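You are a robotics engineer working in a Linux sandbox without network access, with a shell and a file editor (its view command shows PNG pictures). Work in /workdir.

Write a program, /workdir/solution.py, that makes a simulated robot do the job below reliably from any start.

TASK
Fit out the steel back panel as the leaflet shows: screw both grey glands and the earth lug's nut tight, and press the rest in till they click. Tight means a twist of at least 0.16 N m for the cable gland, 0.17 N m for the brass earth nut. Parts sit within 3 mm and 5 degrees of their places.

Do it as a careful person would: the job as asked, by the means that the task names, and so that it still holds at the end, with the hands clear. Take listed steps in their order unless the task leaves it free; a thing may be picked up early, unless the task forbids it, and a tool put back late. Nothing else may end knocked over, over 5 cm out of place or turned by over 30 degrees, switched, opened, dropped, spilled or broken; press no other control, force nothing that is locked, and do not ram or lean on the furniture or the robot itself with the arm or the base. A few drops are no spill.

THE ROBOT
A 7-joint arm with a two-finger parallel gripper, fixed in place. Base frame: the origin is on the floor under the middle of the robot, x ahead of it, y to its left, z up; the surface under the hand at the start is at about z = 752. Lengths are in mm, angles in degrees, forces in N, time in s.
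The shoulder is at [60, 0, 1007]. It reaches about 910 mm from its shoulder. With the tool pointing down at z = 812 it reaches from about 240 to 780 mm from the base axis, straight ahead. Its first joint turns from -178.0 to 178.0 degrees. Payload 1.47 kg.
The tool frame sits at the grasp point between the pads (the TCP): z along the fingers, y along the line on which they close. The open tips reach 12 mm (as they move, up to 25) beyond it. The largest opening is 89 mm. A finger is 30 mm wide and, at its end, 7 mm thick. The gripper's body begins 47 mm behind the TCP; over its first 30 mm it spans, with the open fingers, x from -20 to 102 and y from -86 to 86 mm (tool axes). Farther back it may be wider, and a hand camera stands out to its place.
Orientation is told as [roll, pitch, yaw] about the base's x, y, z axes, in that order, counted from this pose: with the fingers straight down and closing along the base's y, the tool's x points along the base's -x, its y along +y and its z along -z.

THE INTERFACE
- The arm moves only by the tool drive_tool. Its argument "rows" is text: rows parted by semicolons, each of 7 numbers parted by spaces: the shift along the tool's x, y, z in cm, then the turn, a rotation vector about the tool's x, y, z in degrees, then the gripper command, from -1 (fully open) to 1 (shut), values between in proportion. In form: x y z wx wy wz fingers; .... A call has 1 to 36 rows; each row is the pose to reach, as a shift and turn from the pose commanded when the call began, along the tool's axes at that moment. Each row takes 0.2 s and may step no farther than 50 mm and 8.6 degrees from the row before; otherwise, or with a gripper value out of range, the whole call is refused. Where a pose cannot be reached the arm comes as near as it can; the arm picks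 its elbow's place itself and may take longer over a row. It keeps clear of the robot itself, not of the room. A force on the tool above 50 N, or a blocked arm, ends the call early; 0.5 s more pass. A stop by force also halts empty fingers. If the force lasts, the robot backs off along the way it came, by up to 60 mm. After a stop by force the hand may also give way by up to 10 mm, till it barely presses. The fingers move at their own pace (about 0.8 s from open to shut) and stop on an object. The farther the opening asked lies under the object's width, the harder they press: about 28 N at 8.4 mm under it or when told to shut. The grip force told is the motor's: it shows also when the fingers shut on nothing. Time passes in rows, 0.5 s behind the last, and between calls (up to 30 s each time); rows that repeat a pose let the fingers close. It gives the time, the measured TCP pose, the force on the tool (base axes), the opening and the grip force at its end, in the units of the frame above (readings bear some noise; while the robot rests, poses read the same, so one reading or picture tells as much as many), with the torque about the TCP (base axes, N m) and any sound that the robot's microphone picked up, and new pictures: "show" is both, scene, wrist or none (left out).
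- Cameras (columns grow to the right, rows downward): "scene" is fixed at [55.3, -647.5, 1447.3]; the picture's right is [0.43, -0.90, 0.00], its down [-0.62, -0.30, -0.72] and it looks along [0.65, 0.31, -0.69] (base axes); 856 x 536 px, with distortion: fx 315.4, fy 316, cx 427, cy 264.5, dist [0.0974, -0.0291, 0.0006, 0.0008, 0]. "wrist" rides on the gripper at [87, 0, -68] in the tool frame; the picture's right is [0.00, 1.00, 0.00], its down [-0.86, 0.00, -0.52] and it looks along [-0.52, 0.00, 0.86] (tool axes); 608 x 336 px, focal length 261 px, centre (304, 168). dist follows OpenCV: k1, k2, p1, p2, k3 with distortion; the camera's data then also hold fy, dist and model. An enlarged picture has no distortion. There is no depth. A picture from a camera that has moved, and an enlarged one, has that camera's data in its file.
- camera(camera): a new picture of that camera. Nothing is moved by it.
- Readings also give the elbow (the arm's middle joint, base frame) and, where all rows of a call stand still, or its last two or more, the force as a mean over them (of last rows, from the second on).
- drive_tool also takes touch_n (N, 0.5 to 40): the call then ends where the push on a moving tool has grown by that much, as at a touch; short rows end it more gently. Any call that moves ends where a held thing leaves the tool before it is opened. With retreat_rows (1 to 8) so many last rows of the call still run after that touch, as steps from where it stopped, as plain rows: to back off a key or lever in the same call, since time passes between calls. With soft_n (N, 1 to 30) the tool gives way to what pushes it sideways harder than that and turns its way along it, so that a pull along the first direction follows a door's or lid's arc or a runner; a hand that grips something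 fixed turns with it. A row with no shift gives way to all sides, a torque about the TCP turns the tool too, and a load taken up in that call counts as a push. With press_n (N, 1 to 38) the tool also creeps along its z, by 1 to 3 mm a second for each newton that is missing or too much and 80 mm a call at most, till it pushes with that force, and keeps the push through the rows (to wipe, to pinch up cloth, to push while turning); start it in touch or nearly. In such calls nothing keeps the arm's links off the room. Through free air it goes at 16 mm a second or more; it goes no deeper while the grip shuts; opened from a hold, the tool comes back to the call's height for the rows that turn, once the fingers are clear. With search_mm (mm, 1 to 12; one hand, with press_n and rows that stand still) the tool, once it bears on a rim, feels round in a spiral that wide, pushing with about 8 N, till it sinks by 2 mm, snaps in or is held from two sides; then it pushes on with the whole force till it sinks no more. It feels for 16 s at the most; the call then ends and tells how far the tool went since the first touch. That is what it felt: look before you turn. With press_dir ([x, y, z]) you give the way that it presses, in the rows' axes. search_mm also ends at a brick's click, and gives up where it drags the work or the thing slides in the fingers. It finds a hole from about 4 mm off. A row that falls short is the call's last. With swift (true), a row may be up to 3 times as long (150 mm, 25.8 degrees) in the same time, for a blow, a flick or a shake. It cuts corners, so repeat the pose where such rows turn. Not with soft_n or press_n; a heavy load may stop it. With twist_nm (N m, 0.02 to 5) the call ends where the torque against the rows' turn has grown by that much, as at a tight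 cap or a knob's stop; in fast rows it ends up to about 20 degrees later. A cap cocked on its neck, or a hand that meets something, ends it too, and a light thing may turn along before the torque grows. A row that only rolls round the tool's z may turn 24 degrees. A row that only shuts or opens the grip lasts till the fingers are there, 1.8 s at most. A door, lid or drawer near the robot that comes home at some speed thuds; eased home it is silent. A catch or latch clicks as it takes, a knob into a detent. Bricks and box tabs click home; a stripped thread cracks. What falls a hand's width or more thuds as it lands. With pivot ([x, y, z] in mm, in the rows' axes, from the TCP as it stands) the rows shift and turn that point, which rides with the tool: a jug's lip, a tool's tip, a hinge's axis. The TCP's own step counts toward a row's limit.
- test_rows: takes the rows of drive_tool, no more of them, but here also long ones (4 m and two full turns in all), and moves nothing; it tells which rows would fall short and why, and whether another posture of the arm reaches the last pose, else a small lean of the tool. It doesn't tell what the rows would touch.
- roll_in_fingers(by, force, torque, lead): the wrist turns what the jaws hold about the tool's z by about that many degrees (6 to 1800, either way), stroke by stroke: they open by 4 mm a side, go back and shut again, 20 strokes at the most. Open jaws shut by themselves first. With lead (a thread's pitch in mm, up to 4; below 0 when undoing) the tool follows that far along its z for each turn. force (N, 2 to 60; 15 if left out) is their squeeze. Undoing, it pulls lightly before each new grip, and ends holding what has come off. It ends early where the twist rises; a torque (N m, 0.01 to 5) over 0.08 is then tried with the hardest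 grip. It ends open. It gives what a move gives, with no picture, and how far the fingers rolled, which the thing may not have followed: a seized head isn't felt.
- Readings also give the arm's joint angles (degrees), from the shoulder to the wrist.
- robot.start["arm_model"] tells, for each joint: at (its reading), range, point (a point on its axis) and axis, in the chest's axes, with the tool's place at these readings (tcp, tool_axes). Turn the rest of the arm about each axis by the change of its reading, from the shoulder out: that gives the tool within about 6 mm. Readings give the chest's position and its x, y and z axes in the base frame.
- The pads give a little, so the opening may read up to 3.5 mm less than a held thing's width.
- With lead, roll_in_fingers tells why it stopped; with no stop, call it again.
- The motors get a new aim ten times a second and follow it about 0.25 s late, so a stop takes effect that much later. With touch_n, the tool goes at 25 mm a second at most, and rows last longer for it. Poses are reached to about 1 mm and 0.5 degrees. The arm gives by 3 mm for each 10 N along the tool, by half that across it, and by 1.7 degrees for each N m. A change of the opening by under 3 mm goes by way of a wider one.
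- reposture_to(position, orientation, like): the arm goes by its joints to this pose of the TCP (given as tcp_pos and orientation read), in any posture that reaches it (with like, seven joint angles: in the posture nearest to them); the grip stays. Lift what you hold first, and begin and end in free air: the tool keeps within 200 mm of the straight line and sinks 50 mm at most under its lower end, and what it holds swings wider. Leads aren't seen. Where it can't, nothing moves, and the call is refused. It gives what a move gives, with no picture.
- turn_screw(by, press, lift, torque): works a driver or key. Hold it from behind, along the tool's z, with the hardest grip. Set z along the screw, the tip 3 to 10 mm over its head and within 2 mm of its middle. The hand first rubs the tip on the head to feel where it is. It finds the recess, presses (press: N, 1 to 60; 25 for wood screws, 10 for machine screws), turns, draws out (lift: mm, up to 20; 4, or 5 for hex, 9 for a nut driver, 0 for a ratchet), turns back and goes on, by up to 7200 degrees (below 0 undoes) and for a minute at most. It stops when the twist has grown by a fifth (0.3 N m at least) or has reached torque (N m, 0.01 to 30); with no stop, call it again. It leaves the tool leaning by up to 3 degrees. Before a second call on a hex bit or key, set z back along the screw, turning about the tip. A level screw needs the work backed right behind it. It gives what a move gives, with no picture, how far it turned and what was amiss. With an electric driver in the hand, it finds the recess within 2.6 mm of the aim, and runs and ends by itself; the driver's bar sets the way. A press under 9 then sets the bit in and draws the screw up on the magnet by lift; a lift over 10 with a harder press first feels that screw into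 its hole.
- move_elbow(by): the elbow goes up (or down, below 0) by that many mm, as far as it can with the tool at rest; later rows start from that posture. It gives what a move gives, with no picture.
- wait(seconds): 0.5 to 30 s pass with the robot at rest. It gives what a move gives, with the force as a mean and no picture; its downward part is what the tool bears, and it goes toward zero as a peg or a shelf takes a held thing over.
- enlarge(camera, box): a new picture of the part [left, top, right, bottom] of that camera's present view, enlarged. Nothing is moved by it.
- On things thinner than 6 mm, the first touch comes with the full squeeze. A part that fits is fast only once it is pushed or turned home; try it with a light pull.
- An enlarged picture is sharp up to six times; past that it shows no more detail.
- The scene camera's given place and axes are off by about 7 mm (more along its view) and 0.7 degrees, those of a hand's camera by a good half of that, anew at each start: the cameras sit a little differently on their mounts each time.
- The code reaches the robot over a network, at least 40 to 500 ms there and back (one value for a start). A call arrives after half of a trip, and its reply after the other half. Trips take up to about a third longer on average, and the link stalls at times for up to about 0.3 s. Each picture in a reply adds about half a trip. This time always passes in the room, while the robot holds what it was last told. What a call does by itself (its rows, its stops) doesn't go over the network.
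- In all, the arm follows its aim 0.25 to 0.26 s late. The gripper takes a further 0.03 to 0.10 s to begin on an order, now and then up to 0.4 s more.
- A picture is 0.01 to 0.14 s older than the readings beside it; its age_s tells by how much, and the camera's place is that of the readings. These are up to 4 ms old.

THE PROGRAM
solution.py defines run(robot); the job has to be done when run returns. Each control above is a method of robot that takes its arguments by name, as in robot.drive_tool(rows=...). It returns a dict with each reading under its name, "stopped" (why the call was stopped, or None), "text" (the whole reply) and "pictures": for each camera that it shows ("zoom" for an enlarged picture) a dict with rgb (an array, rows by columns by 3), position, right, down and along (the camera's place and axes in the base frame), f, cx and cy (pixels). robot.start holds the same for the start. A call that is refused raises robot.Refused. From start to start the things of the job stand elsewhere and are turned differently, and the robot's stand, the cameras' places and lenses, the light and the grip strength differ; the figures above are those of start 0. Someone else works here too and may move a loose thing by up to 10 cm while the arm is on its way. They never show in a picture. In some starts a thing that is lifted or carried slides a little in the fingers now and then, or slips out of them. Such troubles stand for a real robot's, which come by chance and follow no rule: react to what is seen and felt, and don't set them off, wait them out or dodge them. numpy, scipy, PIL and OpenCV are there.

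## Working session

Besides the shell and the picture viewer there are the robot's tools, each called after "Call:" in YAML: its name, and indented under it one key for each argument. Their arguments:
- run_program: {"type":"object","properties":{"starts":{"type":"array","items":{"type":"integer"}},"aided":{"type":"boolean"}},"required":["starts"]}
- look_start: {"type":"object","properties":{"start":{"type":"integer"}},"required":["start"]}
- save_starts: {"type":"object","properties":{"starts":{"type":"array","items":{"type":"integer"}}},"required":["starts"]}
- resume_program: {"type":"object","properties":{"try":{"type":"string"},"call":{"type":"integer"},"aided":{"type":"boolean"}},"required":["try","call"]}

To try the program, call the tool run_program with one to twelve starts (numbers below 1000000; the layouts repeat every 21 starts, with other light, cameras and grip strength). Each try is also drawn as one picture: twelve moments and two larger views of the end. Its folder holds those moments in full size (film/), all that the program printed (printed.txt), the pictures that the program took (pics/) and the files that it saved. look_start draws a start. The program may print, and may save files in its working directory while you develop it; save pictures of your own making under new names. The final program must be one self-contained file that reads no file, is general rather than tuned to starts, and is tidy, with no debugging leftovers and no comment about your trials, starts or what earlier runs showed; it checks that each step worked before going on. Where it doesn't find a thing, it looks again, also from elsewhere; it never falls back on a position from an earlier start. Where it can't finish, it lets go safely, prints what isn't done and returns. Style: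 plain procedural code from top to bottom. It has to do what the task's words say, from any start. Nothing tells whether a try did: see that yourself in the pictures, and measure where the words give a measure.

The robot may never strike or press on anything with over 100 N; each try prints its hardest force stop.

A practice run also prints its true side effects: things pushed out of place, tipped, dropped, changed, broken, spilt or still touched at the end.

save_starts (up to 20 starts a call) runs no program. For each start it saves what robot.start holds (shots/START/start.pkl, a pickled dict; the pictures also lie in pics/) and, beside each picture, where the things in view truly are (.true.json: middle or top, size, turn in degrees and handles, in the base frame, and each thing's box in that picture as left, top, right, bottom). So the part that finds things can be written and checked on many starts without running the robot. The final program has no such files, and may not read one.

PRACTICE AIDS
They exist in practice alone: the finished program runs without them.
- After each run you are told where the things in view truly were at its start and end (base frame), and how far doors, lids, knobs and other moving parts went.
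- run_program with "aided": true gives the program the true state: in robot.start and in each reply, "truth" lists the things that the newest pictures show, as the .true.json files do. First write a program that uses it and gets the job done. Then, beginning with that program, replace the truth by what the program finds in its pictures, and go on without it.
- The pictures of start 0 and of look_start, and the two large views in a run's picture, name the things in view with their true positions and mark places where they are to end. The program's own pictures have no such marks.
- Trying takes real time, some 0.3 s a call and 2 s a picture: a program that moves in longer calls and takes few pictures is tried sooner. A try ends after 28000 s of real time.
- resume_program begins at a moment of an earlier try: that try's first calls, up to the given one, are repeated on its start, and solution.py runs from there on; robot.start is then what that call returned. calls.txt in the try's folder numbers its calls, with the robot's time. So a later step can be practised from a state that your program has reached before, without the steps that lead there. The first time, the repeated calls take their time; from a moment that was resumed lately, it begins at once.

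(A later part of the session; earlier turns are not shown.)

```bash
cd /workdir && cat src/d_camera.py src/e_parts.py src/f_survey.py
```

```text
# ---------------------------------------------------------------- the hand camera

def corrected(picture, mount):
    """A picture whose camera data are put right by the mount's shift and turn."""
    axes = Rotation.from_matrix(np.array([picture[k] for k in ("right", "down", "along")]).T).as_matrix()
    return SimpleNamespace(given=picture, rgb=picture.get("rgb"), f=picture["f"],
                           centre=np.array([picture["cx"], picture["cy"]]) - 0.5,
                           at=picture["position"] + axes @ mount[:3],
                           axes=axes @ Rotation.from_rotvec(mount[3:], degrees=True).as_matrix())


def camera_at(p, R):
    """The hand camera as it would stand at a tool pose."""
    right, down, along = (R @ CAMERA_AXES).T
    return corrected(dict(position=p + R @ CAMERA_AT, right=right, down=down, along=along,
                          f=FOCAL, cx=WIDTH / 2, cy=HEIGHT / 2), S.mount)


def project(view, points):
    local = (points - view.at) @ view.axes
    return view.centre + view.f * local[..., :2] / np.maximum(local[..., 2:], 1)


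def rays(view, pixels):
    flat = (np.asarray(pixels, float) - view.centre) / view.f
    return np.concatenate([flat, np.ones_like(flat[..., :1])], -1) @ view.axes.T


def hit_level(view, pixels, z):
    """Where the rays through pixels meet a level plane."""
    way = rays(view, pixels)
    return view.at + way * (z - view.at[2]) / np.minimum(way[..., 2:], -0.02)


def sample(image, pixels, border=0):
    """An image's values at an array (rows by columns by 2) of pixel places."""
    return cv2.remap(image, np.clip(pixels, -9, 2000).astype(np.float32), None, cv2.INTER_LINEAR,
                     borderValue=(border,) * 4)


def zoom(times, pixel):
    """An enlarged picture round a pixel of the hand camera's present view."""
    half = np.array([WIDTH, HEIGHT]) / 2 / np.clip(times, 1, 6)
    middle = np.clip(pixel, half, [WIDTH, HEIGHT] - half)
    box = [int(round(edge)) for edge in np.r_[middle - half, middle + half]]
    return corrected(S.robot.enlarge(camera="wrist", box=box)["pictures"]["zoom"], S.mount)


def zoom_on(point, span):
    """An enlarged picture of a point, about span mm high."""
    view = camera_at(S.p, S.R)
    depth = (point - view.at) @ view.axes[:, 2]
    return zoom(HEIGHT * depth / (FOCAL * span), project(view, point))


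def view_pose(eye, target, yaw, row=101):
    """The tool pose with the camera at eye and the target in the given row of its picture."""
    R = turn(Z, yaw) @ DOWN
    R = swing(R @ CAMERA_AXES @ [0, (row - HEIGHT / 2) / FOCAL, 1], target - eye) @ R
    return eye - R @ CAMERA_AT, R


def viewpoints(target, count, distance=195, slants=(42, 54, 28), variety=0.0):
    """Tool poses from which the hand camera sees a point from well apart.

    Earlier slants are liked better; variety is the weight given to turning the tool differently.
    """
    poses, eyes, costs = [], [], []
    for bearing in range(0, 360, 20):
        for rank, slant in enumerate(slants):
            eye = target + distance * turn(Z, bearing) @ turn(Y, slant) @ Z
            for spin in (0, -50, 50, -110, 110, 180):
                poses.append(view_pose(eye, target, bearing + 180 + spin, 140))
                eyes.append(eye)
                costs.append(7 * rank + abs(spin) / 10)
    p, R, eyes = np.array([pose[0] for pose in poses]), np.array([pose[1] for pose in poses]), np.array(eyes)
    q, usable = inverse(p, R)
    usable &= hand_clear(p, R, 20) & arm_clear(q)
    hidden = 15 * ~in_sight(target - 8 * Z, eyes) + 100 * ~in_sight(target + 8 * Z, eyes)
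    costs = np.array(costs) + hidden + 1000 * ~usable
    apart, now, chosen = np.full(len(p), 60 + 200 * variety), np.array(S.reply["joint angles"]), []
    for _ in range(count):
        best = np.argmin(costs - apart + np.abs(q - now).sum(1) / 25)
        if usable[best]:
            chosen.append((p[best], R[best]))
        turned = turn_between(R, R[best]) / 2 + angle(R[:, :, 2], R[best, :, 2])
        apart, now = np.minimum(apart, angle(eyes - target, eyes[best] - target) + variety * turned), q[best]
    return chosen


# ---------------------------------------------------------------- finding the panel

def dark_spots(view):
    """Pixel places and areas of small dark spots on a bright ground."""
    grey = view.rgb.mean(2).astype(np.float32)
    ground = cv2.morphologyEx(grey, cv2.MORPH_CLOSE, np.ones((21, 21), np.uint8))
    _, _, stats, middles = cv2.connectedComponentsWithStats(
        ((grey < 0.68 * ground) & (ground > 90)).astype(np.uint8))
    width, height, area = stats[:, 2:].T
    keep = (area >= 5) & (area < 300) & (area > 0.6 * width * height)
    keep &= np.maximum(width, height) < 2.2 * np.minimum(width, height)
    return middles[keep], area[keep]


def match_panel(view):
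    """Sets the bench frame from the panel's holes, if the picture shows their pattern."""
    pixels, areas = dark_spots(view)
    if len(pixels) < 8:
        return False
    level = view.at[2] - 480
    seen = hit_level(view, pixels, level)
    widths = 2 * np.sqrt(areas / np.pi) * ((seen - view.at) @ view.axes[:, 2]) / view.f
    spots, holes = seen[:, 0] + 1j * seen[:, 1], HOLES[:, 0] + 1j * HOLES[:, 1]
    one, other = np.nonzero(~np.eye(len(spots), dtype=bool))
    best = (0, None)
    for a, b in ((0, 2), (1, 3), (2, 4), (0, 4), (1, 8), (3, 9)):
        factor = (spots[one] - spots[other]) / (holes[a] - holes[b])
        fits = (np.abs(np.abs(factor) - 1) < 0.25) & (widths[one] > 11) & (widths[other] > 9)
        placed = spots[one][fits, None] + factor[fits, None] * (holes - holes[a])
        gaps = np.abs(placed[..., None] - spots)
        scores = np.clip(1.5 - gaps.min(2) / 4, 0, 1).sum(1)
        if len(scores) and scores.max() > best[0]:
            best = (scores.max(), gaps[scores.argmax()])
    if best[0] < 8.5:
        return False
    used = best[1].min(1) < 5
    (factor, middle), *_ = np.linalg.lstsq(np.c_[holes[used], np.ones(used.sum())],
                                           spots[best[1].argmin(1)[used]], rcond=None)
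    top = view.at + (np.array([middle.real, middle.imag, level]) - view.at) / abs(factor)
    S.origin, S.axes = top - PANEL_TOP * Z, turn(Z, np.degrees(np.angle(factor)))
    return True


def pattern_shift(view):
    """How far along u and v the panel's holes show from where they are expected."""
    u, v = np.meshgrid(np.arange(-215.0, 216), np.arange(-130.0, 131))
    grey = sample(view.rgb, project(view, on_bench(u, v, PANEL_TOP))).mean(2).astype(np.float32)
    ground = cv2.morphologyEx(grey, cv2.MORPH_CLOSE, np.ones((27, 27), np.uint8))
    pattern = sum(np.hypot(u - a, v - b) < width / 2 for a, b, width in HOLES)[30:-30, 30:-30]
    match = cv2.matchTemplate((ground - grey) / (ground + 30), np.float32(pattern), cv2.TM_CCORR)
    return np.array(cv2.minMaxLoc(match)[3]) - 30


def hole_pixels(view, slack):
    """Which of the panel's holes a picture shows clearly, and at which pixels."""
    found = []
    for k, (u, v, width) in enumerate(HOLES + [*pattern_shift(view), 0]):
        half = width / 2 + slack
        du, dv = np.meshgrid(*[np.arange(-half, half, 0.3)] * 2)
        patch = sample(view.rgb, project(view, on_bench(u + du, v + dv, PANEL_TOP))).mean(2)
        rim = np.r_[patch[0], patch[-1], patch[:, 0], patch[:, -1]]
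        ground, floor = np.median(rim), np.percentile(patch, 4)
        dark = np.clip((0.8 - (patch - floor) / max(ground - floor, 1)) / 0.5, 0, 1)
        area = dark.sum() * 0.3 ** 2 / (np.pi * width ** 2 / 4)
        if rim.min() > 0.72 * ground and floor < 0.5 * ground and 0.75 < area < 1.35:
            middle = on_bench(u + np.average(du, weights=dark), v + np.average(dv, weights=dark), PANEL_TOP)
            found.append((k, project(view, middle)))
    return found


def calibrate(views):
    """Fits the camera's mount and the bench frame to the holes; returns the mean miss in mm."""
    def misses(x):
        axes, out = turn(Z, x[9]), [0.01 * x[:3], 0.1 * x[3:6]]
        for view, found in zip(views, seen):
            holes = np.c_[HOLES[[k for k, _ in found], :2], np.zeros(len(found))] @ axes.T + x[6:9]
            pixels = np.reshape([pixel for _, pixel in found], (-1, 2))
            out.append((hit_level(corrected(view.given, x[:6]), pixels, x[8]) - holes)[:, :2].ravel())
        return np.concatenate(out)

    for slack in (9, 6, 5):
        seen = [hole_pixels(corrected(view.given, S.mount), slack) for view in views]
        if sum(len(found) >= 3 for found in seen) < 6:
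            return np.inf
        yaw = np.degrees(np.arctan2(S.axes[1, 0], S.axes[0, 0]))
        fit = least_squares(misses, np.r_[S.mount, S.origin + PANEL_TOP * Z, yaw], loss="soft_l1", f_scale=0.3)
        S.mount, S.origin, S.axes = fit.x[:6], fit.x[6:9] - PANEL_TOP * Z, turn(Z, fit.x[9])
    return np.abs(fit.fun[6:]).mean()


def bench_yaw():
    """The tool's yaw at which the hand camera stands on the wall's side."""
    return np.degrees(np.arctan2(S.axes[1, 1], S.axes[0, 1])) + 180


def locate_panel():
    """Looks round from high up for the panel, then measures it and the camera's mount."""
    first = azimuth(S.p) / 2
    for bearing in first + np.array([0, -35, 35, -70, 70, 0, -15, 15, -105, 105]):
        eye = S.shoulder + turn(Z, bearing) @ [500, 0, 250]
        if not reposture(inverse(*view_pose(eye, eye - Z, bearing + 180, 125))[0][0]):
            continue
        set_fingers(FULL_OPENING)
        if not match_panel(zoom(1, [0, 0])):
            continue
        views = []
        for u, count, distance in ((0, 3, 360), (-80, 3, 220), (80, 3, 220)):
            middle = on_bench(u, -10, PANEL_TOP)
            for pose in viewpoints(middle, count, distance, (30, 12), 1.0):
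                if travel(*pose):
                    views.append(zoom_on(middle, 230))
        dev_cal(views)  # DEV
        if calibrate(views) < 0.4:
            return True
    return False


def overview(stations):
    """Two wide pictures from each station, given as the bench place that it looks at."""
    views = []
    for u, v in stations:
        target, eye = on_bench(u, v), on_bench(u, v, 490)
        out = (eye - S.shoulder) * [1, 1, 0]
        eye += unit(out) * np.clip(np.linalg.norm(out), 340, 600) - out
        if travel(*view_pose(eye, target, bench_yaw())):
            views += [zoom(1.66, [column, 0]) for column in (0, WIDTH)]
    return views


# ---------------------------------------------------------------- the parts' shapes
# A part's frame has its origin at the tip of the stem and z up along it.

def ring(radius, z, sides=32):
    turns = np.arange(sides) * 2 * np.pi / sides
    return np.c_[radius * np.cos(turns), radius * np.sin(turns), np.full(sides, float(z))]


def oblong(length, width, z):
    return np.array([[x * length / 2, y * width / 2, z] for x, y in ((1, 1), (-1, 1), (-1, -1), (1, -1))])


def lathe(*profile, sides=32):
    """The corners of a round or six-sided piece, from (radius, z) pairs."""
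    return np.vstack([ring(radius, z, sides) for radius, z in profile])


def slab(*profile):
    """The corners of a four-sided piece, from (length, width, z) triples."""
    return np.vstack([oblong(*level) for level in profile])


def shape(colour, pieces, bare=(), marks=(), **facts):
    """A kind of part from convex pieces. Bare pieces lack its colour; marks are loops on its faces."""
    lines, planes = [], []
    for k, corners in enumerate([*pieces, *bare]):
        hull = ConvexHull(corners)
        planes.append(np.unique(hull.equations.round(6), axis=0))
        for face, (triangle, others) in enumerate(zip(hull.simplices, hull.neighbors)):
            for corner, other in enumerate(others):
                normals = hull.equations[[face, other], :3]
                if face < other and angle(*normals) > 1:
                    lines.append((*corners[np.delete(triangle, corner)], *normals,
                                  angle(*normals) > 22, k < len(pieces)))
    for loop, normal in marks:
        lines += [(a, b, normal, normal, True, False) for a, b in zip(loop, np.roll(loop, 1, 0))]
    samples = []
    for a, b, *rest in lines:
        length = np.linalg.norm(b - a)
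        count = int(np.ceil(length / 3))
        samples += [(a + (b - a) * (k + 0.5) / count, unit(b - a), length / count, *rest) for k in range(count)]
    names = ("at", "along", "length", "one", "other", "crease", "coloured")
    edges = SimpleNamespace(**{name: np.array(values) for name, values in zip(names, zip(*samples))})
    points = np.vstack([*pieces, *bare])
    return SimpleNamespace(colour=colour, pieces=[*pieces, *bare], edges=edges, planes=planes,
                           points=np.vstack([points, edges.at[::4]]), middle=(points.min(0) + points.max(0)) / 2,
                           girth=0.7 * np.ptp(points, axis=0).sum(), **facts)


def band(low, high, width, breadth=0, spin=0, tip=0):
    """A band that the pads can hold: where it begins and ends along z, its width, and the breadth of its flats.

    Its axes, with the closing line along y, are the part's turned by spin about z and then by tip about y.
    """
    return SimpleNamespace(low=low, high=high, width=width, breadth=breadth, tip=abs(tip),
                           axes=turn(Y, tip) @ turn(Z, spin))


def lamp(colour):
    return shape(colour, [lathe((11.4, 9.2), (11.4, 19.4)), lathe((9.3, 19.4), (9.3, 24.6), (5.8, 28.7))],
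                 bare=[lathe((6, 0), (7.8, 2), (7.8, 9.2))],
                 period=0, seat=9.2, rests=(0, 90, 180), holds=[band(9.2, 19.4, 22.8)])


TUNNEL = np.array([[11.9, 5, 10.3], [11.9, -5, 10.3], [11.9, -5, 19.3], [11.9, 5, 19.3]])  # a clip's opening
LUG_EYE = -24.0 * X  # the middle of the lug's ring, from its sleeve
# period: the turn after which a part looks the same (0 if it is round).
# seat: z of the shoulder that comes to rest on the panel.
# rests: the tilts at which it stays where it is put down.
# holds: bands for the pads. A part is seated by the first.
KINDS = {
    "gland": shape("white", [lathe((8.8, 0), (9.8, 1.2), (9.8, 7.8)), lathe((15.6, 7.8), (15.6, 13.8), sides=6),
                             lathe((10.5, 13.8), (10.5, 16.6)), lathe((14.5, 16.6), (14.5, 28.7), sides=6),
                             lathe((12.4, 28.7), (11.5, 32.6), (8.2, 35.7))],
                   marks=[(ring(5, 35.7, 16), Z)],
                   period=60, seat=7.8, rests=(0, 92, 180),
                   holds=[band(16.6, 28.7, 25.2, 14, 30), band(16.6, 28.7, 29)]),
    "grommet": shape("blue", [lathe((8, 0), (9.9, 2.3), (9.9, 6.4)), lathe((15, 6.4), (15, 15.4)),
                              lathe((10.8, 15.4), (10.8, 18.3)), lathe((8.2, 18.3), (8.2, 22)),
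                              lathe((5.3, 22), (5.3, 25))],
                     period=0, seat=6.4, rests=(0, 48, 90, 180), holds=[band(6.4, 15.4, 30)]),
    "clip": shape("white", [slab((9.4, 5.4, 0), (12, 8, 1.3), (12, 8, 7.2)),
                            slab((23.8, 15.8, 7.2), (23.8, 15.8, 21.5))],
                  marks=[(TUNNEL, X), (TUNNEL * [-1, 1, 1], -X)],
                  period=180, seat=7.2, rests=(0, 90, 180),
                  holds=[band(7.2, 21.5, 16, 24), band(7.2, 21.5, 24, 16, 90)]),
    "grille": shape("black", [slab((80, 40, 0), (83, 43, 2), (83, 43, 7)), slab((94, 54, 7), (94, 54, 17))],
                    period=180, seat=7, rests=(0, 90, 180), holds=[band(7, 17, 54, 94)]),
    "green lamp": lamp("green"),
    "red lamp": lamp("red"),
    "lug": shape("sleeve", [slab((21.6, 9, 0), (24, 11.4, 1.2), (24, 11.4, 7.6), (21.6, 9, 8.8))],
                 bare=[lathe((7.3, 0), (7.3, 1.2)) + LUG_EYE],
                 marks=[(ring(3.7, 1.2, 16) + LUG_EYE, Z), (oblong(25, 4, 8.8), Z)],
                 period=360, seat=0, rests=(0, 90, 180),
                 holds=[band(0, 8.8, 12, 20), band(0, 8.8, 12, 20, 180),
                        band(-11, 11, 9, 9, 90, -90), band(-11, 11, 9, 9, -90, -90)]),
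    "nut": shape("brass", [lathe((6.6, 0), (6.6, 9.8)), lathe((11.6, 9.8), (11.6, 19))],
                 marks=[(ring(3.6, 19, 16), Z), (ring(3.6, 0, 16), -Z)],
                 period=0, seat=9.8, rests=(0, 90, 180), holds=[band(9.8, 19, 23.8)]),
    "buffer": shape("black", [lathe((3, 0), (4.7, 2.5), (4.7, 7.5)), lathe((13, 7.5), (13, 16.3), (11.4, 20.2))],
                    period=0, seat=7.5, rests=(0, 42, 90, 180), holds=[band(7.5, 16.3, 26)]),
}


# ---------------------------------------------------------------- colours

def ramp(value, zero, one):
    return np.clip((value - zero) / (one - zero), 0, 1)


def on_level(views, images, points):
    """What each view's image shows at an array of points; NaN outside its picture."""
    return np.array([sample(np.float32(image), project(view, points), np.nan)
                     for view, image in zip(views, images)])


def white_balance(views):
    """Gains for red, green and blue that take the cast out, judged by the plywood boards."""
    u, v = np.meshgrid(np.r_[-390:-290:10, 340:390:10], np.r_[-10:50:10])
    wood = on_level(views, [view.rgb for view in views], on_bench(u, v, BOARD_TOP))
    return np.float32([1.09, 1, 0.79] / np.nanmedian(wood / (wood[..., 1:2] + 1), (0, 1, 2)))


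def colours(view, blur=0.8):
    """How much each pixel looks like each material, from 0 to 1."""
    r, g, b = np.moveaxis(cv2.GaussianBlur(view.rgb * S.balance, None, blur) + 2, 2, 0)
    red, blue = r / g, b / g
    mat = ramp(red, 0.85, 0.75) * ramp(blue, 0.66, 0.72) * ramp(blue, 1.05, 0.95)
    wood = ramp(red, 0.95, 1.02) * ramp(blue, 0.62, 0.7) * ramp(blue, 0.9, 0.84)
    known = np.r_[g[mat > 0.5], g[wood > 0.5] / 1.75]
    light = g / (np.median(known) if len(known) > 3000 else 100)
    plain = ramp(red, 0.74, 0.9) * ramp(red, 1.35, 1.15) * ramp(blue, 0.82, 0.92) * ramp(blue, 1.4, 1.2)
    maps = dict(black=plain * ramp(light, 1.0, 0.75), white=plain * ramp(light, 0.6, 0.9),
                blue=ramp(blue, 1.15, 1.5), red=ramp(red, 1.35, 1.8),
                green=ramp(blue, 0.74, 0.62) * ramp(red, 0.8, 0.65),
                brass=ramp(blue, 0.66, 0.52) * ramp(red, 0.6, 0.78) * ramp(red, 1.8, 1.5),
                sleeve=ramp(blue, 0.68, 0.55) * ramp(red, 1.25, 1.1))
    return {colour: likeness.astype(np.float16) for colour, likeness in maps.items()}


# ---------------------------------------------------------------- the survey

def find_front_edge(seen, places, width, ends, u_range):
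    """Middle, turn and clearness of a box's front edge, from its colour on the mat's level."""
    along, side = np.linspace(6 - width / 2, width / 2 - 6, 24), np.linspace(6, 60, 10)
    inner, outer = (np.concatenate([along + 1j * inset] + [end * (width / 2 - inset) + 1j * side for end in ends])
                    for inset in (4, -4))
    u, v = (a.ravel() for a in np.meshgrid(np.arange(*u_range, 4), np.arange(150, 330, 3)))
    found = []
    for yaw in range(-20, 21):
        scores = 0
        for spots, sign in ((inner, 1), (outer, -1)):
            at = (u + 1j * v - complex(*places[0, 0]))[:, None] + np.exp(1j * np.radians(yaw)) * spots
            index = np.array([at.imag, at.real]) / (places[0, 1, 0] - places[0, 0, 0])
            scores = scores + sign * ndimage.map_coordinates(seen, index, order=1).mean(1)
        best = scores.argmax()
        found.append((np.array([u[best], v[best]]), yaw, scores[best]))
    return max(found, key=lambda edge: edge[2])


def place_furniture(views, maps):
    """Puts the leaflet and the bin into the height map; False, with the map unchanged, where one isn't made out."""
    places = np.stack(np.meshgrid(np.arange(-600.0, 600, 3), np.arange(100.0, 440, 3)), -1)
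    points = on_bench(places[..., 0], places[..., 1], 1)
    white, yellow = (np.nan_to_num(np.fmin.reduce(on_level(views, images, points)))
                     for images in ([m["white"] for m in maps], [m["brass"] + m["white"] for m in maps]))
    leaflet = find_front_edge(white, places, LEAFLET_SIZE[0], (-1, 1), (-140, 140))
    box = find_front_edge(yellow, places, BIN_SIZE[0], (-1,), (380, 540))
    dev_log("furniture", np.round(leaflet[0]), leaflet[1], round(leaflet[2], 2), box[0], box[1], round(box[2], 2))  # DEV
    if min(leaflet[2], box[2]) < 0.3:
        return False
    along, behind = map_places(*leaflet[:2])
    slope = np.minimum((behind + 5) / np.tan(np.radians(LEAFLET_LEAN)), LEAFLET_SIZE[2])
    S.furniture = np.float32(np.where((np.abs(along) < LEAFLET_SIZE[0] / 2 + 4) & (behind > -5), slope, 0))
    along, behind = map_places(*box[:2])
    S.furniture[(along > -BIN_SIZE[0] / 2 - 10) & (behind > -20)] = BIN_SIZE[2]
    return True


def loose_part(colour, p, score, width, sure):
    """A place that may hold a part. Its kind and pose come with a close look, which makes it fresh.

    The hand keeps off a solid one. Where a sure one proves empty, something has been moved.
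    """
    return SimpleNamespace(colour=colour, kind=None, p=p, R=None, score=score, width=width, solid=score > 0.45,
                           sure=sure, fresh=False, steady=False, seated=False)


def spot_parts(views, maps):
    """Places on the bench that show a part's colour, the clearest first."""
    step = 2.0
    places = np.stack(np.meshgrid(np.arange(MAT[0] + 10, MAT[1] - 10, step), np.arange(MAT[2], MAT[3], step)), -1)
    ground = height_at(S.ground, places)
    points = on_bench(places[..., 0], places[..., 1], np.where(ndimage.maximum_filter(ground, 5) > 7, 22.0, 15.0))
    free = ndimage.maximum_filter(np.maximum(99 * height_at(S.furniture, places), ground), 3) < 20
    free &= ~over_panel(places)
    hollow = ndimage.maximum_filter(ground == NEST_FLOOR, 3)
    spots = []
    for colour in ("black", "white", "blue", "red", "green", "brass"):
        seen = np.sort(on_level(views, [m[colour] for m in maps], points), 0)
        rank = np.isfinite(seen).sum(0) // (5 if colour == "white" else 2)  # glare shows in some views only
        shown = np.nan_to_num(np.take_along_axis(seen, rank[None], 0)[0]) * free
        weight = 1 - 0.9 * (hollow & (colour == "black"))
        score = ndimage.gaussian_filter(shown * weight, 7 / step) / ndimage.gaussian_filter(weight, 7 / step)
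        inside = ndimage.distance_transform_edt(ndimage.binary_closing(shown > 0.4, iterations=2)) * step
        score += 0.02 * ndimage.gaussian_filter(inside, 3)
        peaks = np.argwhere((score == ndimage.maximum_filter(score, 11)) & (score > 0.08) & free)
        if colour == "white":
            score -= 3 * np.maximum(ndimage.gaussian_filter(shown, 30 / step) - 0.14, 0)
        for peak in sorted(map(tuple, peaks), key=lambda peak: -inside[peak]):
            if all(spot.colour != colour or np.linalg.norm(spot.p - points[peak]) > 0.8 * spot.width for spot in spots):
                width = max(2 * inside[peak], 20)
                spots.append(loose_part(colour, points[peak], score[peak], width, score[peak] > 0.8))
    return sorted(spots, key=lambda spot: -spot.score)


def spot_changes(before, views, known, colour):
    """Places away from the known ones where something has come to lie, taken for parts of a colour."""
    step = 2.0
    places = np.stack(np.meshgrid(np.arange(MAT[0] + 10, MAT[1] - 10, step), np.arange(MAT[2], MAT[3], step)), -1)
    points = on_bench(places[..., 0], places[..., 1], ndimage.grey_closing(height_at(S.ground, places), 12) + 10)
    total, count = np.zeros((2, *places.shape[:2]))
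    for old in before:
        new = min(views, key=lambda view: np.linalg.norm(view.at - old.at) + np.linalg.norm(view.centre - old.centre))
        a, b = on_level([old, new], [old.rgb, new.rgb], points) + 20
        seen = np.isfinite(a + b).all(2) & (np.linalg.norm(new.at - old.at) < 8)
        if seen.any():
            b *= np.median(a[seen] / b[seen], 0)
            total[seen] += ramp(np.abs(a - b)[seen].max(1) / (a + b)[seen].max(1), 0.025, 0.11)
            count += seen
    taken = S.furniture.copy()
    for part in known:
        draw_part(taken, part)
    change = total / np.maximum(count, 1) * (height_at(grow(taken, 4), places) == 0)
    score = ndimage.gaussian_filter(change, 6 / step)
    peaks = np.argwhere((score == ndimage.maximum_filter(score, 21)) & (score > 0.35))
    score = np.where(score > 0.6, 1 + score, 0.6 * score)  # faint changes are mostly shadows
    return [loose_part(colour, points[peak], score[peak], 40, False) for peak in map(tuple, peaks)]
```

```bash
cd /workdir && cat src/g_look.py src/h_grasp.py
```

```text
# ---------------------------------------------------------------- fitting a part's shape to pictures

def prepare(view, kind):
    """A view with its picture made ready for fitting: colour, and likeness to the part, sharp and soft."""
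    layers = np.dstack([view.rgb * S.balance, colours(view)[kind.colour]]).astype(np.float32)
    sharp, soft = (cv2.GaussianBlur(layers, None, blur) for blur in (0.9, 2.5))
    return SimpleNamespace(**vars(view), sharp=sharp, soft=soft)


def visible_edges(kind, p, R, eye):
    """Points on the edges that an eye sees, the directions across them, their weights, and which bound the colour."""
    edges, eye = kind.edges, (eye - p) @ R
    front, other_front = (np.sum((eye - edges.at) * normal, 1) > 0 for normal in (edges.one, edges.other))
    use = np.nonzero((front != other_front) | (front & edges.crease))[0]
    at, way = edges.at[use], unit(eye - edges.at[use])
    hidden, inner = np.zeros((2, len(use)), bool)
    for planes in kind.planes:
        slope = way @ planes[:, :3].T
        meet = -(at @ planes[:, :3].T + planes[:, 3] + 0.2) / np.where(np.abs(slope) < 1e-6, 1e-6, slope)
        enter, leave = np.where(slope < 0, meet, -999).max(1), np.where(slope >= 0, meet, 999).min(1)
        hidden |= (enter < leave) & (leave > 0.1)
        inner |= enter < leave
    use, way, outer = use[~hidden], way[~hidden], ~inner[~hidden]
    across = np.cross(edges.along[use], way)
    weight = edges.length[use] * np.linalg.norm(across, axis=1) * np.where(outer, 1, 0.5)
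    across = unit(across * np.sign(np.sum(across * (edges.one + edges.other)[use], 1) + 1e-9)[:, None])
    return p + edges.at[use] @ R.T, across @ R.T, weight, outer & edges.coloured[use]


def contrast(one, other):
    """How far two colours lie apart, hue counting more than brightness."""
    change = one[..., :3] - other[..., :3]
    grey = change.mean(-1, keepdims=True)
    return np.linalg.norm(0.6 * grey + 1.5 * (change - grey), axis=-1)


def find_edges(view, at, across, bounds, reach):
    """How far across each model edge the picture's edge lies, and how sure that is."""
    spacing = max(np.mean(np.linalg.norm(at - view.at, axis=1)) / view.f, 0.2)
    steps = spacing * np.arange(-int(reach / spacing) - 6, int(reach / spacing) + 7)
    pixels = project(view, at[:, None] + across[:, None] * steps[:, None])
    seen = sample(view.sharp, pixels, np.nan)
    change = np.nan_to_num(contrast(seen[:, :-2], seen[:, 2:]))
    before, middle, after = change[:, 3:-5], change[:, 4:-4], change[:, 5:-3]
    level = np.nan_to_num(seen[:, 5:-5, 1]) + 25
    sure = np.tanh((middle - 0.6 * np.minimum(change[:, :-8], change[:, 8:])) / level / 0.07)
    inside, outside = np.nan_to_num(seen[:, 1:-9, 3]), np.nan_to_num(seen[:, 9:-1, 3])
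    sure *= np.where(bounds[:, None], 0.1 + 0.3 * inside + 0.6 * np.clip(inside - outside, 0, 1), 0.7)
    sure *= (middle >= before) & (middle > after)
    offsets = steps[5:-5] + spacing * np.clip(0.5 * (after - before) / (2 * middle - after - before + 1e-6), -0.5, 0.5)
    best = np.arange(len(at)), np.argmax(sure * np.exp(-2 * (offsets / (reach + 0.3)) ** 2), 1)
    return offsets[best], np.maximum(sure[best], 0)


def refine(kind, p, R, views, reaches, loose=(5, 5, 5, 30, 30, 30), frame=np.eye(3), resting=True):
    """Moves a pose till the part's edges lie on the pictures' edges; also gives each view's score.

    loose tells how far it is likely to shift along and turn about the frame's axes.
    """
    stiffness = np.diag(1 / np.r_[loose[:3], np.radians(loose[3:])] ** 2)
    moved = np.zeros(6)
    for reach in reaches:
        middle = p + R @ kind.middle
        normal, pull, scores = stiffness.copy(), -stiffness @ moved, []
        for view in views:
            at, across, weight, bounds = visible_edges(kind, p, R, view.at)
            offsets, sure = find_edges(view, at, across, bounds & resting, reach)
            usual = weight.sum() / 2 + kind.girth
            if resting:
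                weight = weight * in_sight(at + 0.7 * Z, view.at)
            scores.append((sure * np.exp(-2 * offsets ** 2) - 0.15) @ weight / usual)
            J = np.hstack([across @ frame, np.cross(at - middle, across) @ frame])
            trust = weight * sure ** 2 / (1 + (2.5 * offsets / reach) ** 2) / (0.3 * reach + 0.3) ** 2
            normal += J.T * trust @ J
            pull += J.T @ (trust * offsets)
        step = np.linalg.solve(normal, pull)
        moved += step
        R = Rotation.from_rotvec(frame @ step[3:]).as_matrix() @ R
        p = middle + frame @ step[:3] - R @ kind.middle
    return p, R, np.array(scores)


def attitudes(kind):
    """Ways that a part of this kind may be turned as it lies."""
    period, flat = kind.period, kind.middle[2] < 9
    for tilt in (0, 180):
        for spin in np.arange(0, period, 12 if flat or period < 90 else 22.5) if period else [0]:
            yield turn(Z, spin) @ turn(Y, tilt)
    for tilt in () if flat and period < 360 else (45, 90) if period else (22, 45, 68, 92):
        for bearing in range(0, 360, 30):
            for spin in np.arange(0, period, min(period / 2, 90)) if period else [0]:
                yield turn(Z, bearing) @ turn(Y, tilt) @ turn(Z, spin)


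def rest_height(kind, R, middles, heights):
    """How high a part's middle lies when it rests on a height map, at bench places of its middle."""
    points = (kind.points - kind.middle) @ R.T @ S.axes
    points = points[np.argsort(points[:, 2])[:int(0.7 * len(points)):2]]
    return (height_at(heights, middles[:, None, :2] + points[:, :2]) - points[:, 2]).max(1)


def rough_poses(kind, views, point, spread):
    """The best place for each attitude on a coarse grid round a point, as (score, p, R)."""
    low, high = -grow(-S.ground, 3), grow(S.ground, 2)
    grid = np.stack(np.meshgrid(*[np.arange(-half, half + 1, 2.5) for half in spread], [0]), -1).reshape(-1, 3)
    grid = (grid + to_bench(point)) * [1, 1, 0]
    found = []
    for R in attitudes(kind):
        lowest, highest = (rest_height(kind, R, grid, heights) for heights in (low, high))
        middles = np.vstack([(grid + (lowest + up)[:, None] * Z)[lowest + up < highest + 1] for up in (0, 3, 6, 9, 12)])
        middles = on_bench(*middles.T)
        score, nominal = 0, middles.mean(0)
        for view in views:
            at, across, weight, bounds = (a[::3] for a in visible_edges(kind, nominal - R @ kind.middle, R, view.at))
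            places = (middles - nominal)[:, None] + at
            inside, outside = (sample(view.soft, project(view, places + side * across)) for side in (-1.2, 1.2))
            edge = np.tanh(contrast(inside, outside) / (inside[..., 1] + outside[..., 1] + 50) / 0.06)
            match = 0.4 * edge + bounds * (0.8 * inside[..., 3] - 0.6 * outside[..., 3])
            score += match @ weight / weight.sum() / len(views)
        found.append((score.max(), middles[score.argmax()] - R @ kind.middle, R))
    return sorted(found, key=lambda pose: -pose[0])


def fit_pose(kind, views, point, spread):
    """The pose in which a part of this kind best explains the pictures, as (score, p, R)."""
    views = [prepare(view, kind) for view in views]
    low, high = -grow(-S.ground, 1), grow(S.heights, 1)

    def polish(p, R):
        p, R, scores = refine(kind, p, R, views, (3, 2.5, 2, 1.5, 1.2, 1, 0.7))
        middle = to_bench(p + R @ kind.middle)[None]
        lowest, highest = (rest_height(kind, R, middle, heights)[0] for heights in (low, high))
        afloat = middle[0, 2] - np.clip(middle[0, 2], lowest, highest)
        fit = (scores.mean() - 0.05 * np.clip(abs(afloat) - 0.8, 0, 3), p, R)
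        if 0.8 < abs(afloat) < 5:
            p, R, scores = refine(kind, p - afloat * Z, R, views, (2.5, 2, 1.5, 1.2, 1, 0.7), (5, 5, 0.01, 2, 2, 30))
        return max(fit, (scores.mean() if abs(afloat) < 5 else -1, p, R), key=lambda fit: fit[0])

    rough = rough_poses(kind, views, point, spread)
    rough.insert(0, next(pose for pose in rough if pose[2][2, 2] > 0.99))
    best = max((polish(p, R) for _, p, R in rough[:9]), key=lambda fit: fit[0])
    if best[0] < CLEAR_FIT:
        best = max([best] + [polish(p, R) for _, p, R in rough[9:20]], key=lambda fit: fit[0])
    if best[0] < CLEAR_FIT or best[2][2, 2] < 0.999:
        for axis in np.vstack([np.eye(3), -np.eye(3)] * 2):
            _, p, R = best
            turned = turn(axis, 16) @ R
            best = max(best, polish(p + (R - turned) @ kind.middle, turned), key=lambda fit: fit[0])
    return best


# ---------------------------------------------------------------- choosing a grasp
# A grasp's p and R are the part's pose in the tool frame, and its pose is the tool's as it takes the part.
# A direct one can seat the part. Any other puts it down, with the part's direction "up" upward.

def spins(kind):
    """The turns about its axis that leave a part looking the same."""
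    return np.arange(0, 360, kind.period or 15)


def tool_at(p, R, held_p, held_R):
    """The tool's poses that give a held part the poses p, R."""
    axes = R @ np.swapaxes(held_R, -1, -2)
    return p - (axes @ held_p[..., None])[..., 0], axes


def crowding(p, R, width, opening):
    """What it costs to come to tool poses and work the fingers there; infinite where there is no room."""
    fingers, body = hand_points(opening)
    fingers = np.vstack([fingers, hand_points(width)[0][::2]])
    left = np.nonzero(gap(p, R, fingers[fingers[:, 2] > tip_reach(opening) - 1], S.grown[0]) > 0.8)[0]
    for back in (0, 8, 20, 40):
        left = left[gap(p[left] - back * R[left, :, 2], R[left], fingers[::3], S.grown[0]) > 0.8]
        left = left[gap(p[left] - back * R[left, :, 2], R[left], body, S.grown[-1]) > 4]
    cost = np.full(len(p), np.inf)
    for margin, heights in zip(MARGINS, S.grown):
        left = left[gap(p[left], R[left], fingers, heights) > 0.8]
        cost[left] = 60 / margin - 60 / MARGINS[-1]
    return cost


def handiest(p, R, cost, width, opening, best=np.inf, suits=lambda k: True):
    """The whole cost and the number of the cheapest tool pose with room and reach; None if none beats best."""
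    tilt = angle(R[:, :, 2], -Z)
    cost = np.where(tilt < 68, cost + tilt / 6, np.inf)
    order, winner = np.argsort(cost), None
    for first in range(0, len(order), 250):
        left = order[first:first + 250]
        left = left[cost[left] < best]
        if not len(left):
            break
        cost[left] += crowding(p[left], R[left], width, opening)
        for back, up in ((0, 0), (0, 45), (STAND_OFF, 0)):
            left = left[cost[left] < best]
            if len(left):
                q, reachable = inverse(p[left] - back * R[left, :, 2] + up * Z, R[left])
                strain = (np.abs(q[:, 4]) + np.abs(q[:, 6])) / 200 + 2 * ramp(q[:, 3], 40, 15)
                cost[left] += np.where(reachable & arm_clear(q), strain, np.inf)
        for k in left[np.argsort(cost[left])]:
            if cost[k] < best and suits(k):
                best, winner = cost[k], k
    return best, winner


def seat_pose(job, held, spare=0):
    """The pose in which a held part is best seated, if need be to within spare mm; None where there is none."""
    R = S.axes @ turn(Z, spins(KINDS[job.kind]))
    _, k = handiest(*tool_at(job.p + spare * Z, R, held.p, held.R), 0, held.width, held.width + 7)
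    return None if k is None else (job.p, R[k])


def rest_pose(held, near, job=None, spare=0):
    """A pose for a held part on a free, flat and well reached place; None where there is none.

    For a job, the part is laid so that the next grasp can seat it, or right it further.
    The hand has to be able to bring it to within spare mm over that place.
    """
    kind = KINDS[held.kind]
    places = np.stack(np.meshgrid(np.arange(-540, 541, 10), np.arange(MAT[2] + 40, 250, 10)), -1).reshape(-1, 2)
    level = np.uint8((grow(S.heights, 1) == -grow(-S.heights, 1)) & (S.heights <= BOARD_TOP))
    room = height_at(cv2.distanceTransform(level, cv2.DIST_L2, 3), places) - np.abs(kind.points[:, 0]).max()
    spots = on_bench(*places.T, height_at(S.heights, places))
    reach = np.linalg.norm((spots - S.shoulder)[:, :2], axis=1)
    cost = (np.maximum(np.abs(reach - 470) - 70, 0) / 6 + np.maximum(45 - room, 0)
            + np.maximum(-150 - places[:, 1], 0) / 2 + np.linalg.norm(spots - near, axis=1) / 60)
    chosen = []
    for k in np.argsort(cost):
        if room[k] > 12 and len(chosen) < 16 and all(np.linalg.norm(spots[k] - spots[other]) > 35 for other in chosen):
            chosen.append(k)
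    chosen, yaw = (a.ravel() for a in np.meshgrid(chosen, np.arange(0, 360, 15)))
    R = turn(Z, yaw) @ swing(held.up, Z)
    p = spots[chosen] - R @ kind.middle * [1, 1, 0] - (kind.points @ held.up).min() * Z
    heading = np.abs(angle(R[:, :, 2] * [1, 1, 0], (p - S.shoulder) * [1, 1, 0]) - 55) * (held.up[2] < 0.9)
    tilt, tries = angle(held.up, Z), iter(range(15, 0, -1))

    def leads_on(k):
        laid = SimpleNamespace(kind=held.kind, p=p[k], R=R[k])
        return not (job and next(tries, 0)) or plan_grasp(laid, job, steepest=tilt - 5, placed=False)

    cost = cost[chosen] + heading / 10 + (tilt > 5) * 10 * S.dice.random(len(p))
    tool = tool_at(p + (held.fall + spare) * Z, R, held.p, held.R)
    _, k = handiest(*tool, cost, held.width, held.across + 6, suits=leads_on)
    return None if k is None else (p[k], R[k])


def grasps(kind, hold, across):
    """Ways to take a part by a band.

    Gives the part's poses in the hand, their costs, which of them can seat it, the least tilt
    at which each can put it on a flat (NaN for none), and how far above the flat the fingers leave it.
    """
    half, width, breadth = (hold.high - hold.low) / 2, hold.width, hold.breadth
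    lean, aside, depth, slide = (a.ravel() for a in np.meshgrid(
        np.arange(-165, 181, 15), np.arange(-10, 11, 2), np.arange(half - 9, half + 5),
        np.unique(np.array([-1, 0, 1]) * max(breadth / 2 - 20, 0))))
    over, along = np.meshgrid(np.array([-0.35, 0, 0.35]) * min(breadth, 30), np.linspace(-half, half, 9))
    sin, cos = np.sin(np.radians(lean))[:, None, None], np.cos(np.radians(lean))[:, None, None]
    inside = np.minimum(15 - np.abs(aside[:, None, None] + along * sin - over * cos),
                        depth[:, None, None] + along * cos + over * sin)
    covered = 2 * half * ramp(inside, 0, 4).mean(1)  # how much of three lines up the band the pads meet
    cost = 60 / (covered.mean(1) + 0.01) + (np.abs(aside) + np.abs(slide)) / 2
    R = (turn(Y, lean) @ DOWN).transpose(0, 2, 1)
    p = np.c_[aside, 0 * aside, tip_reach(width) - depth] - R[:, :, 0] * slide[:, None]
    p -= R @ [0, kind.middle @ hold.axes @ Y, hold.low + half]
    fingers, body = (np.vstack(points) for points in zip(hand_points(width), hand_points(across + 6)))
    tilts, falls = np.full((2, len(p)), np.nan)
    for tilt in np.outer(kind.rests[::-1], (-1, 1)).ravel():
        up = turn(Y, tilt - lean) @ Z @ DOWN
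        levels = kind.points @ hold.axes @ turn(Y, tilt) @ Z
        if levels.min() + levels.max() < -1 and abs(tilt) == 90:  # the lug doesn't stand on its ring
            continue
        floor = np.sum(p * up, 1) + levels.min()
        fall = np.maximum(floor + np.maximum(1 - (up @ fingers.T).min(1), 5 - (up @ body.T).min(1)), 0)
        suits = (fall <= 12 * (abs(tilt) + hold.tip == 90)) & (up[:, 2] < -0.4)
        tilts[suits], falls[suits] = tilt, fall[suits]
    fine = covered.max(1) > 2.4
    seats = (lean == 0) & (slide == 0) & (depth < half - 1.2)
    return p[fine], R[fine], cost[fine], seats[fine], tilts[fine], falls[fine]


def squared_up(part):
    """A part's pose without a tilt too small to be real, and with a round part's y axis level."""
    kind, axis, R = KINDS[part.kind], part.R[:, 2], part.R
    if not kind.period:
        R = turn(Z, np.degrees(np.arctan2(axis[1], axis[0]))) @ turn(Y, angle(axis, Z))
    for axis in R.T:
        if abs(axis[2]) > 0.996:
            R = swing(axis, np.sign(axis[2]) * Z) @ R
    p = part.p + (part.R - R) @ kind.middle
    middle = to_bench(p + R @ kind.middle)
    afloat = middle[2] - rest_height(kind, R, middle[None], S.ground)[0]
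    return p - afloat * Z * (abs(afloat) < 1.5), R


def plan_grasp(part, job=None, skew=(0, 0, 0), steepest=np.inf, placed=True):
    """The best grasp of a part: one that can seat it for a job, else one that can put it down in a better way.

    With a skew (degrees about the part's axes) the closing fingers have to square the part up.
    steepest limits the tilt at which it is put down; placed asks that there is a place for that.
    """
    kind, (origin, axes) = KINDS[part.kind], squared_up(part)
    skewed = axes @ Rotation.from_rotvec(skew, degrees=True).as_matrix()
    origin = origin + (axes - skewed) @ kind.middle - 0.2 * abs(skew[0]) * Z
    best, winner, places = np.inf, None, {}

    def grasp_number(k):
        way, spin = divmod(k, len(turns))
        tilt, fall = (0, 0) if direct else (tilts[way], falls[way])
        return SimpleNamespace(kind=part.kind, p=held_p[way], R=held_R[k], pose=(p[k], R[k]), direct=direct,
                               up=turns[spin].T @ turn(Y, tilt) @ Z, fall=fall,
                               width=hold.width, across=across, opening=across + slack)

    def has_place(k):
        key = (id(hold), direct, k // len(turns))
        if key not in places:
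            grasp = grasp_number(k)
            places[key] = seat_pose(job, grasp) if direct else not placed or rest_pose(grasp, origin)
        return bool(places[key])

    for direct, hold in [(True, kind.holds[0])] * bool(job) + [(False, hold) for hold in kind.holds]:
        across = max(np.ptp(kind.points @ hold.axes @ Y), hold.width) + 0.6 * np.linalg.norm(skew)
        held_p, leaning, cost, seats, tilts, falls = grasps(kind, hold, across)
        if not direct:
            cost += 45 + np.abs(tilts) + hold.tip + 6 * falls
        cost[~(seats if direct else np.abs(tilts) + hold.tip < steepest)] = np.inf
        turns = hold.axes.T @ turn(Z, -spins(kind))
        held_R = (leaning[:, None] @ turns).reshape(-1, 3, 3)
        p, R = tool_at(origin, skewed, np.repeat(held_p, len(turns), 0), held_R)
        cost = np.repeat(cost, len(turns)) + np.where(np.abs(R[:, 2, 1]) < 0.55, 40 * np.abs(R[:, 2, 1]), np.inf)
        for slack, dear in ((11, 0), (5, 15)):
            best, k = handiest(p, R, cost + dear, hold.width, across + slack, best, has_place)
            winner = winner if k is None else grasp_number(k)
    return winner
```

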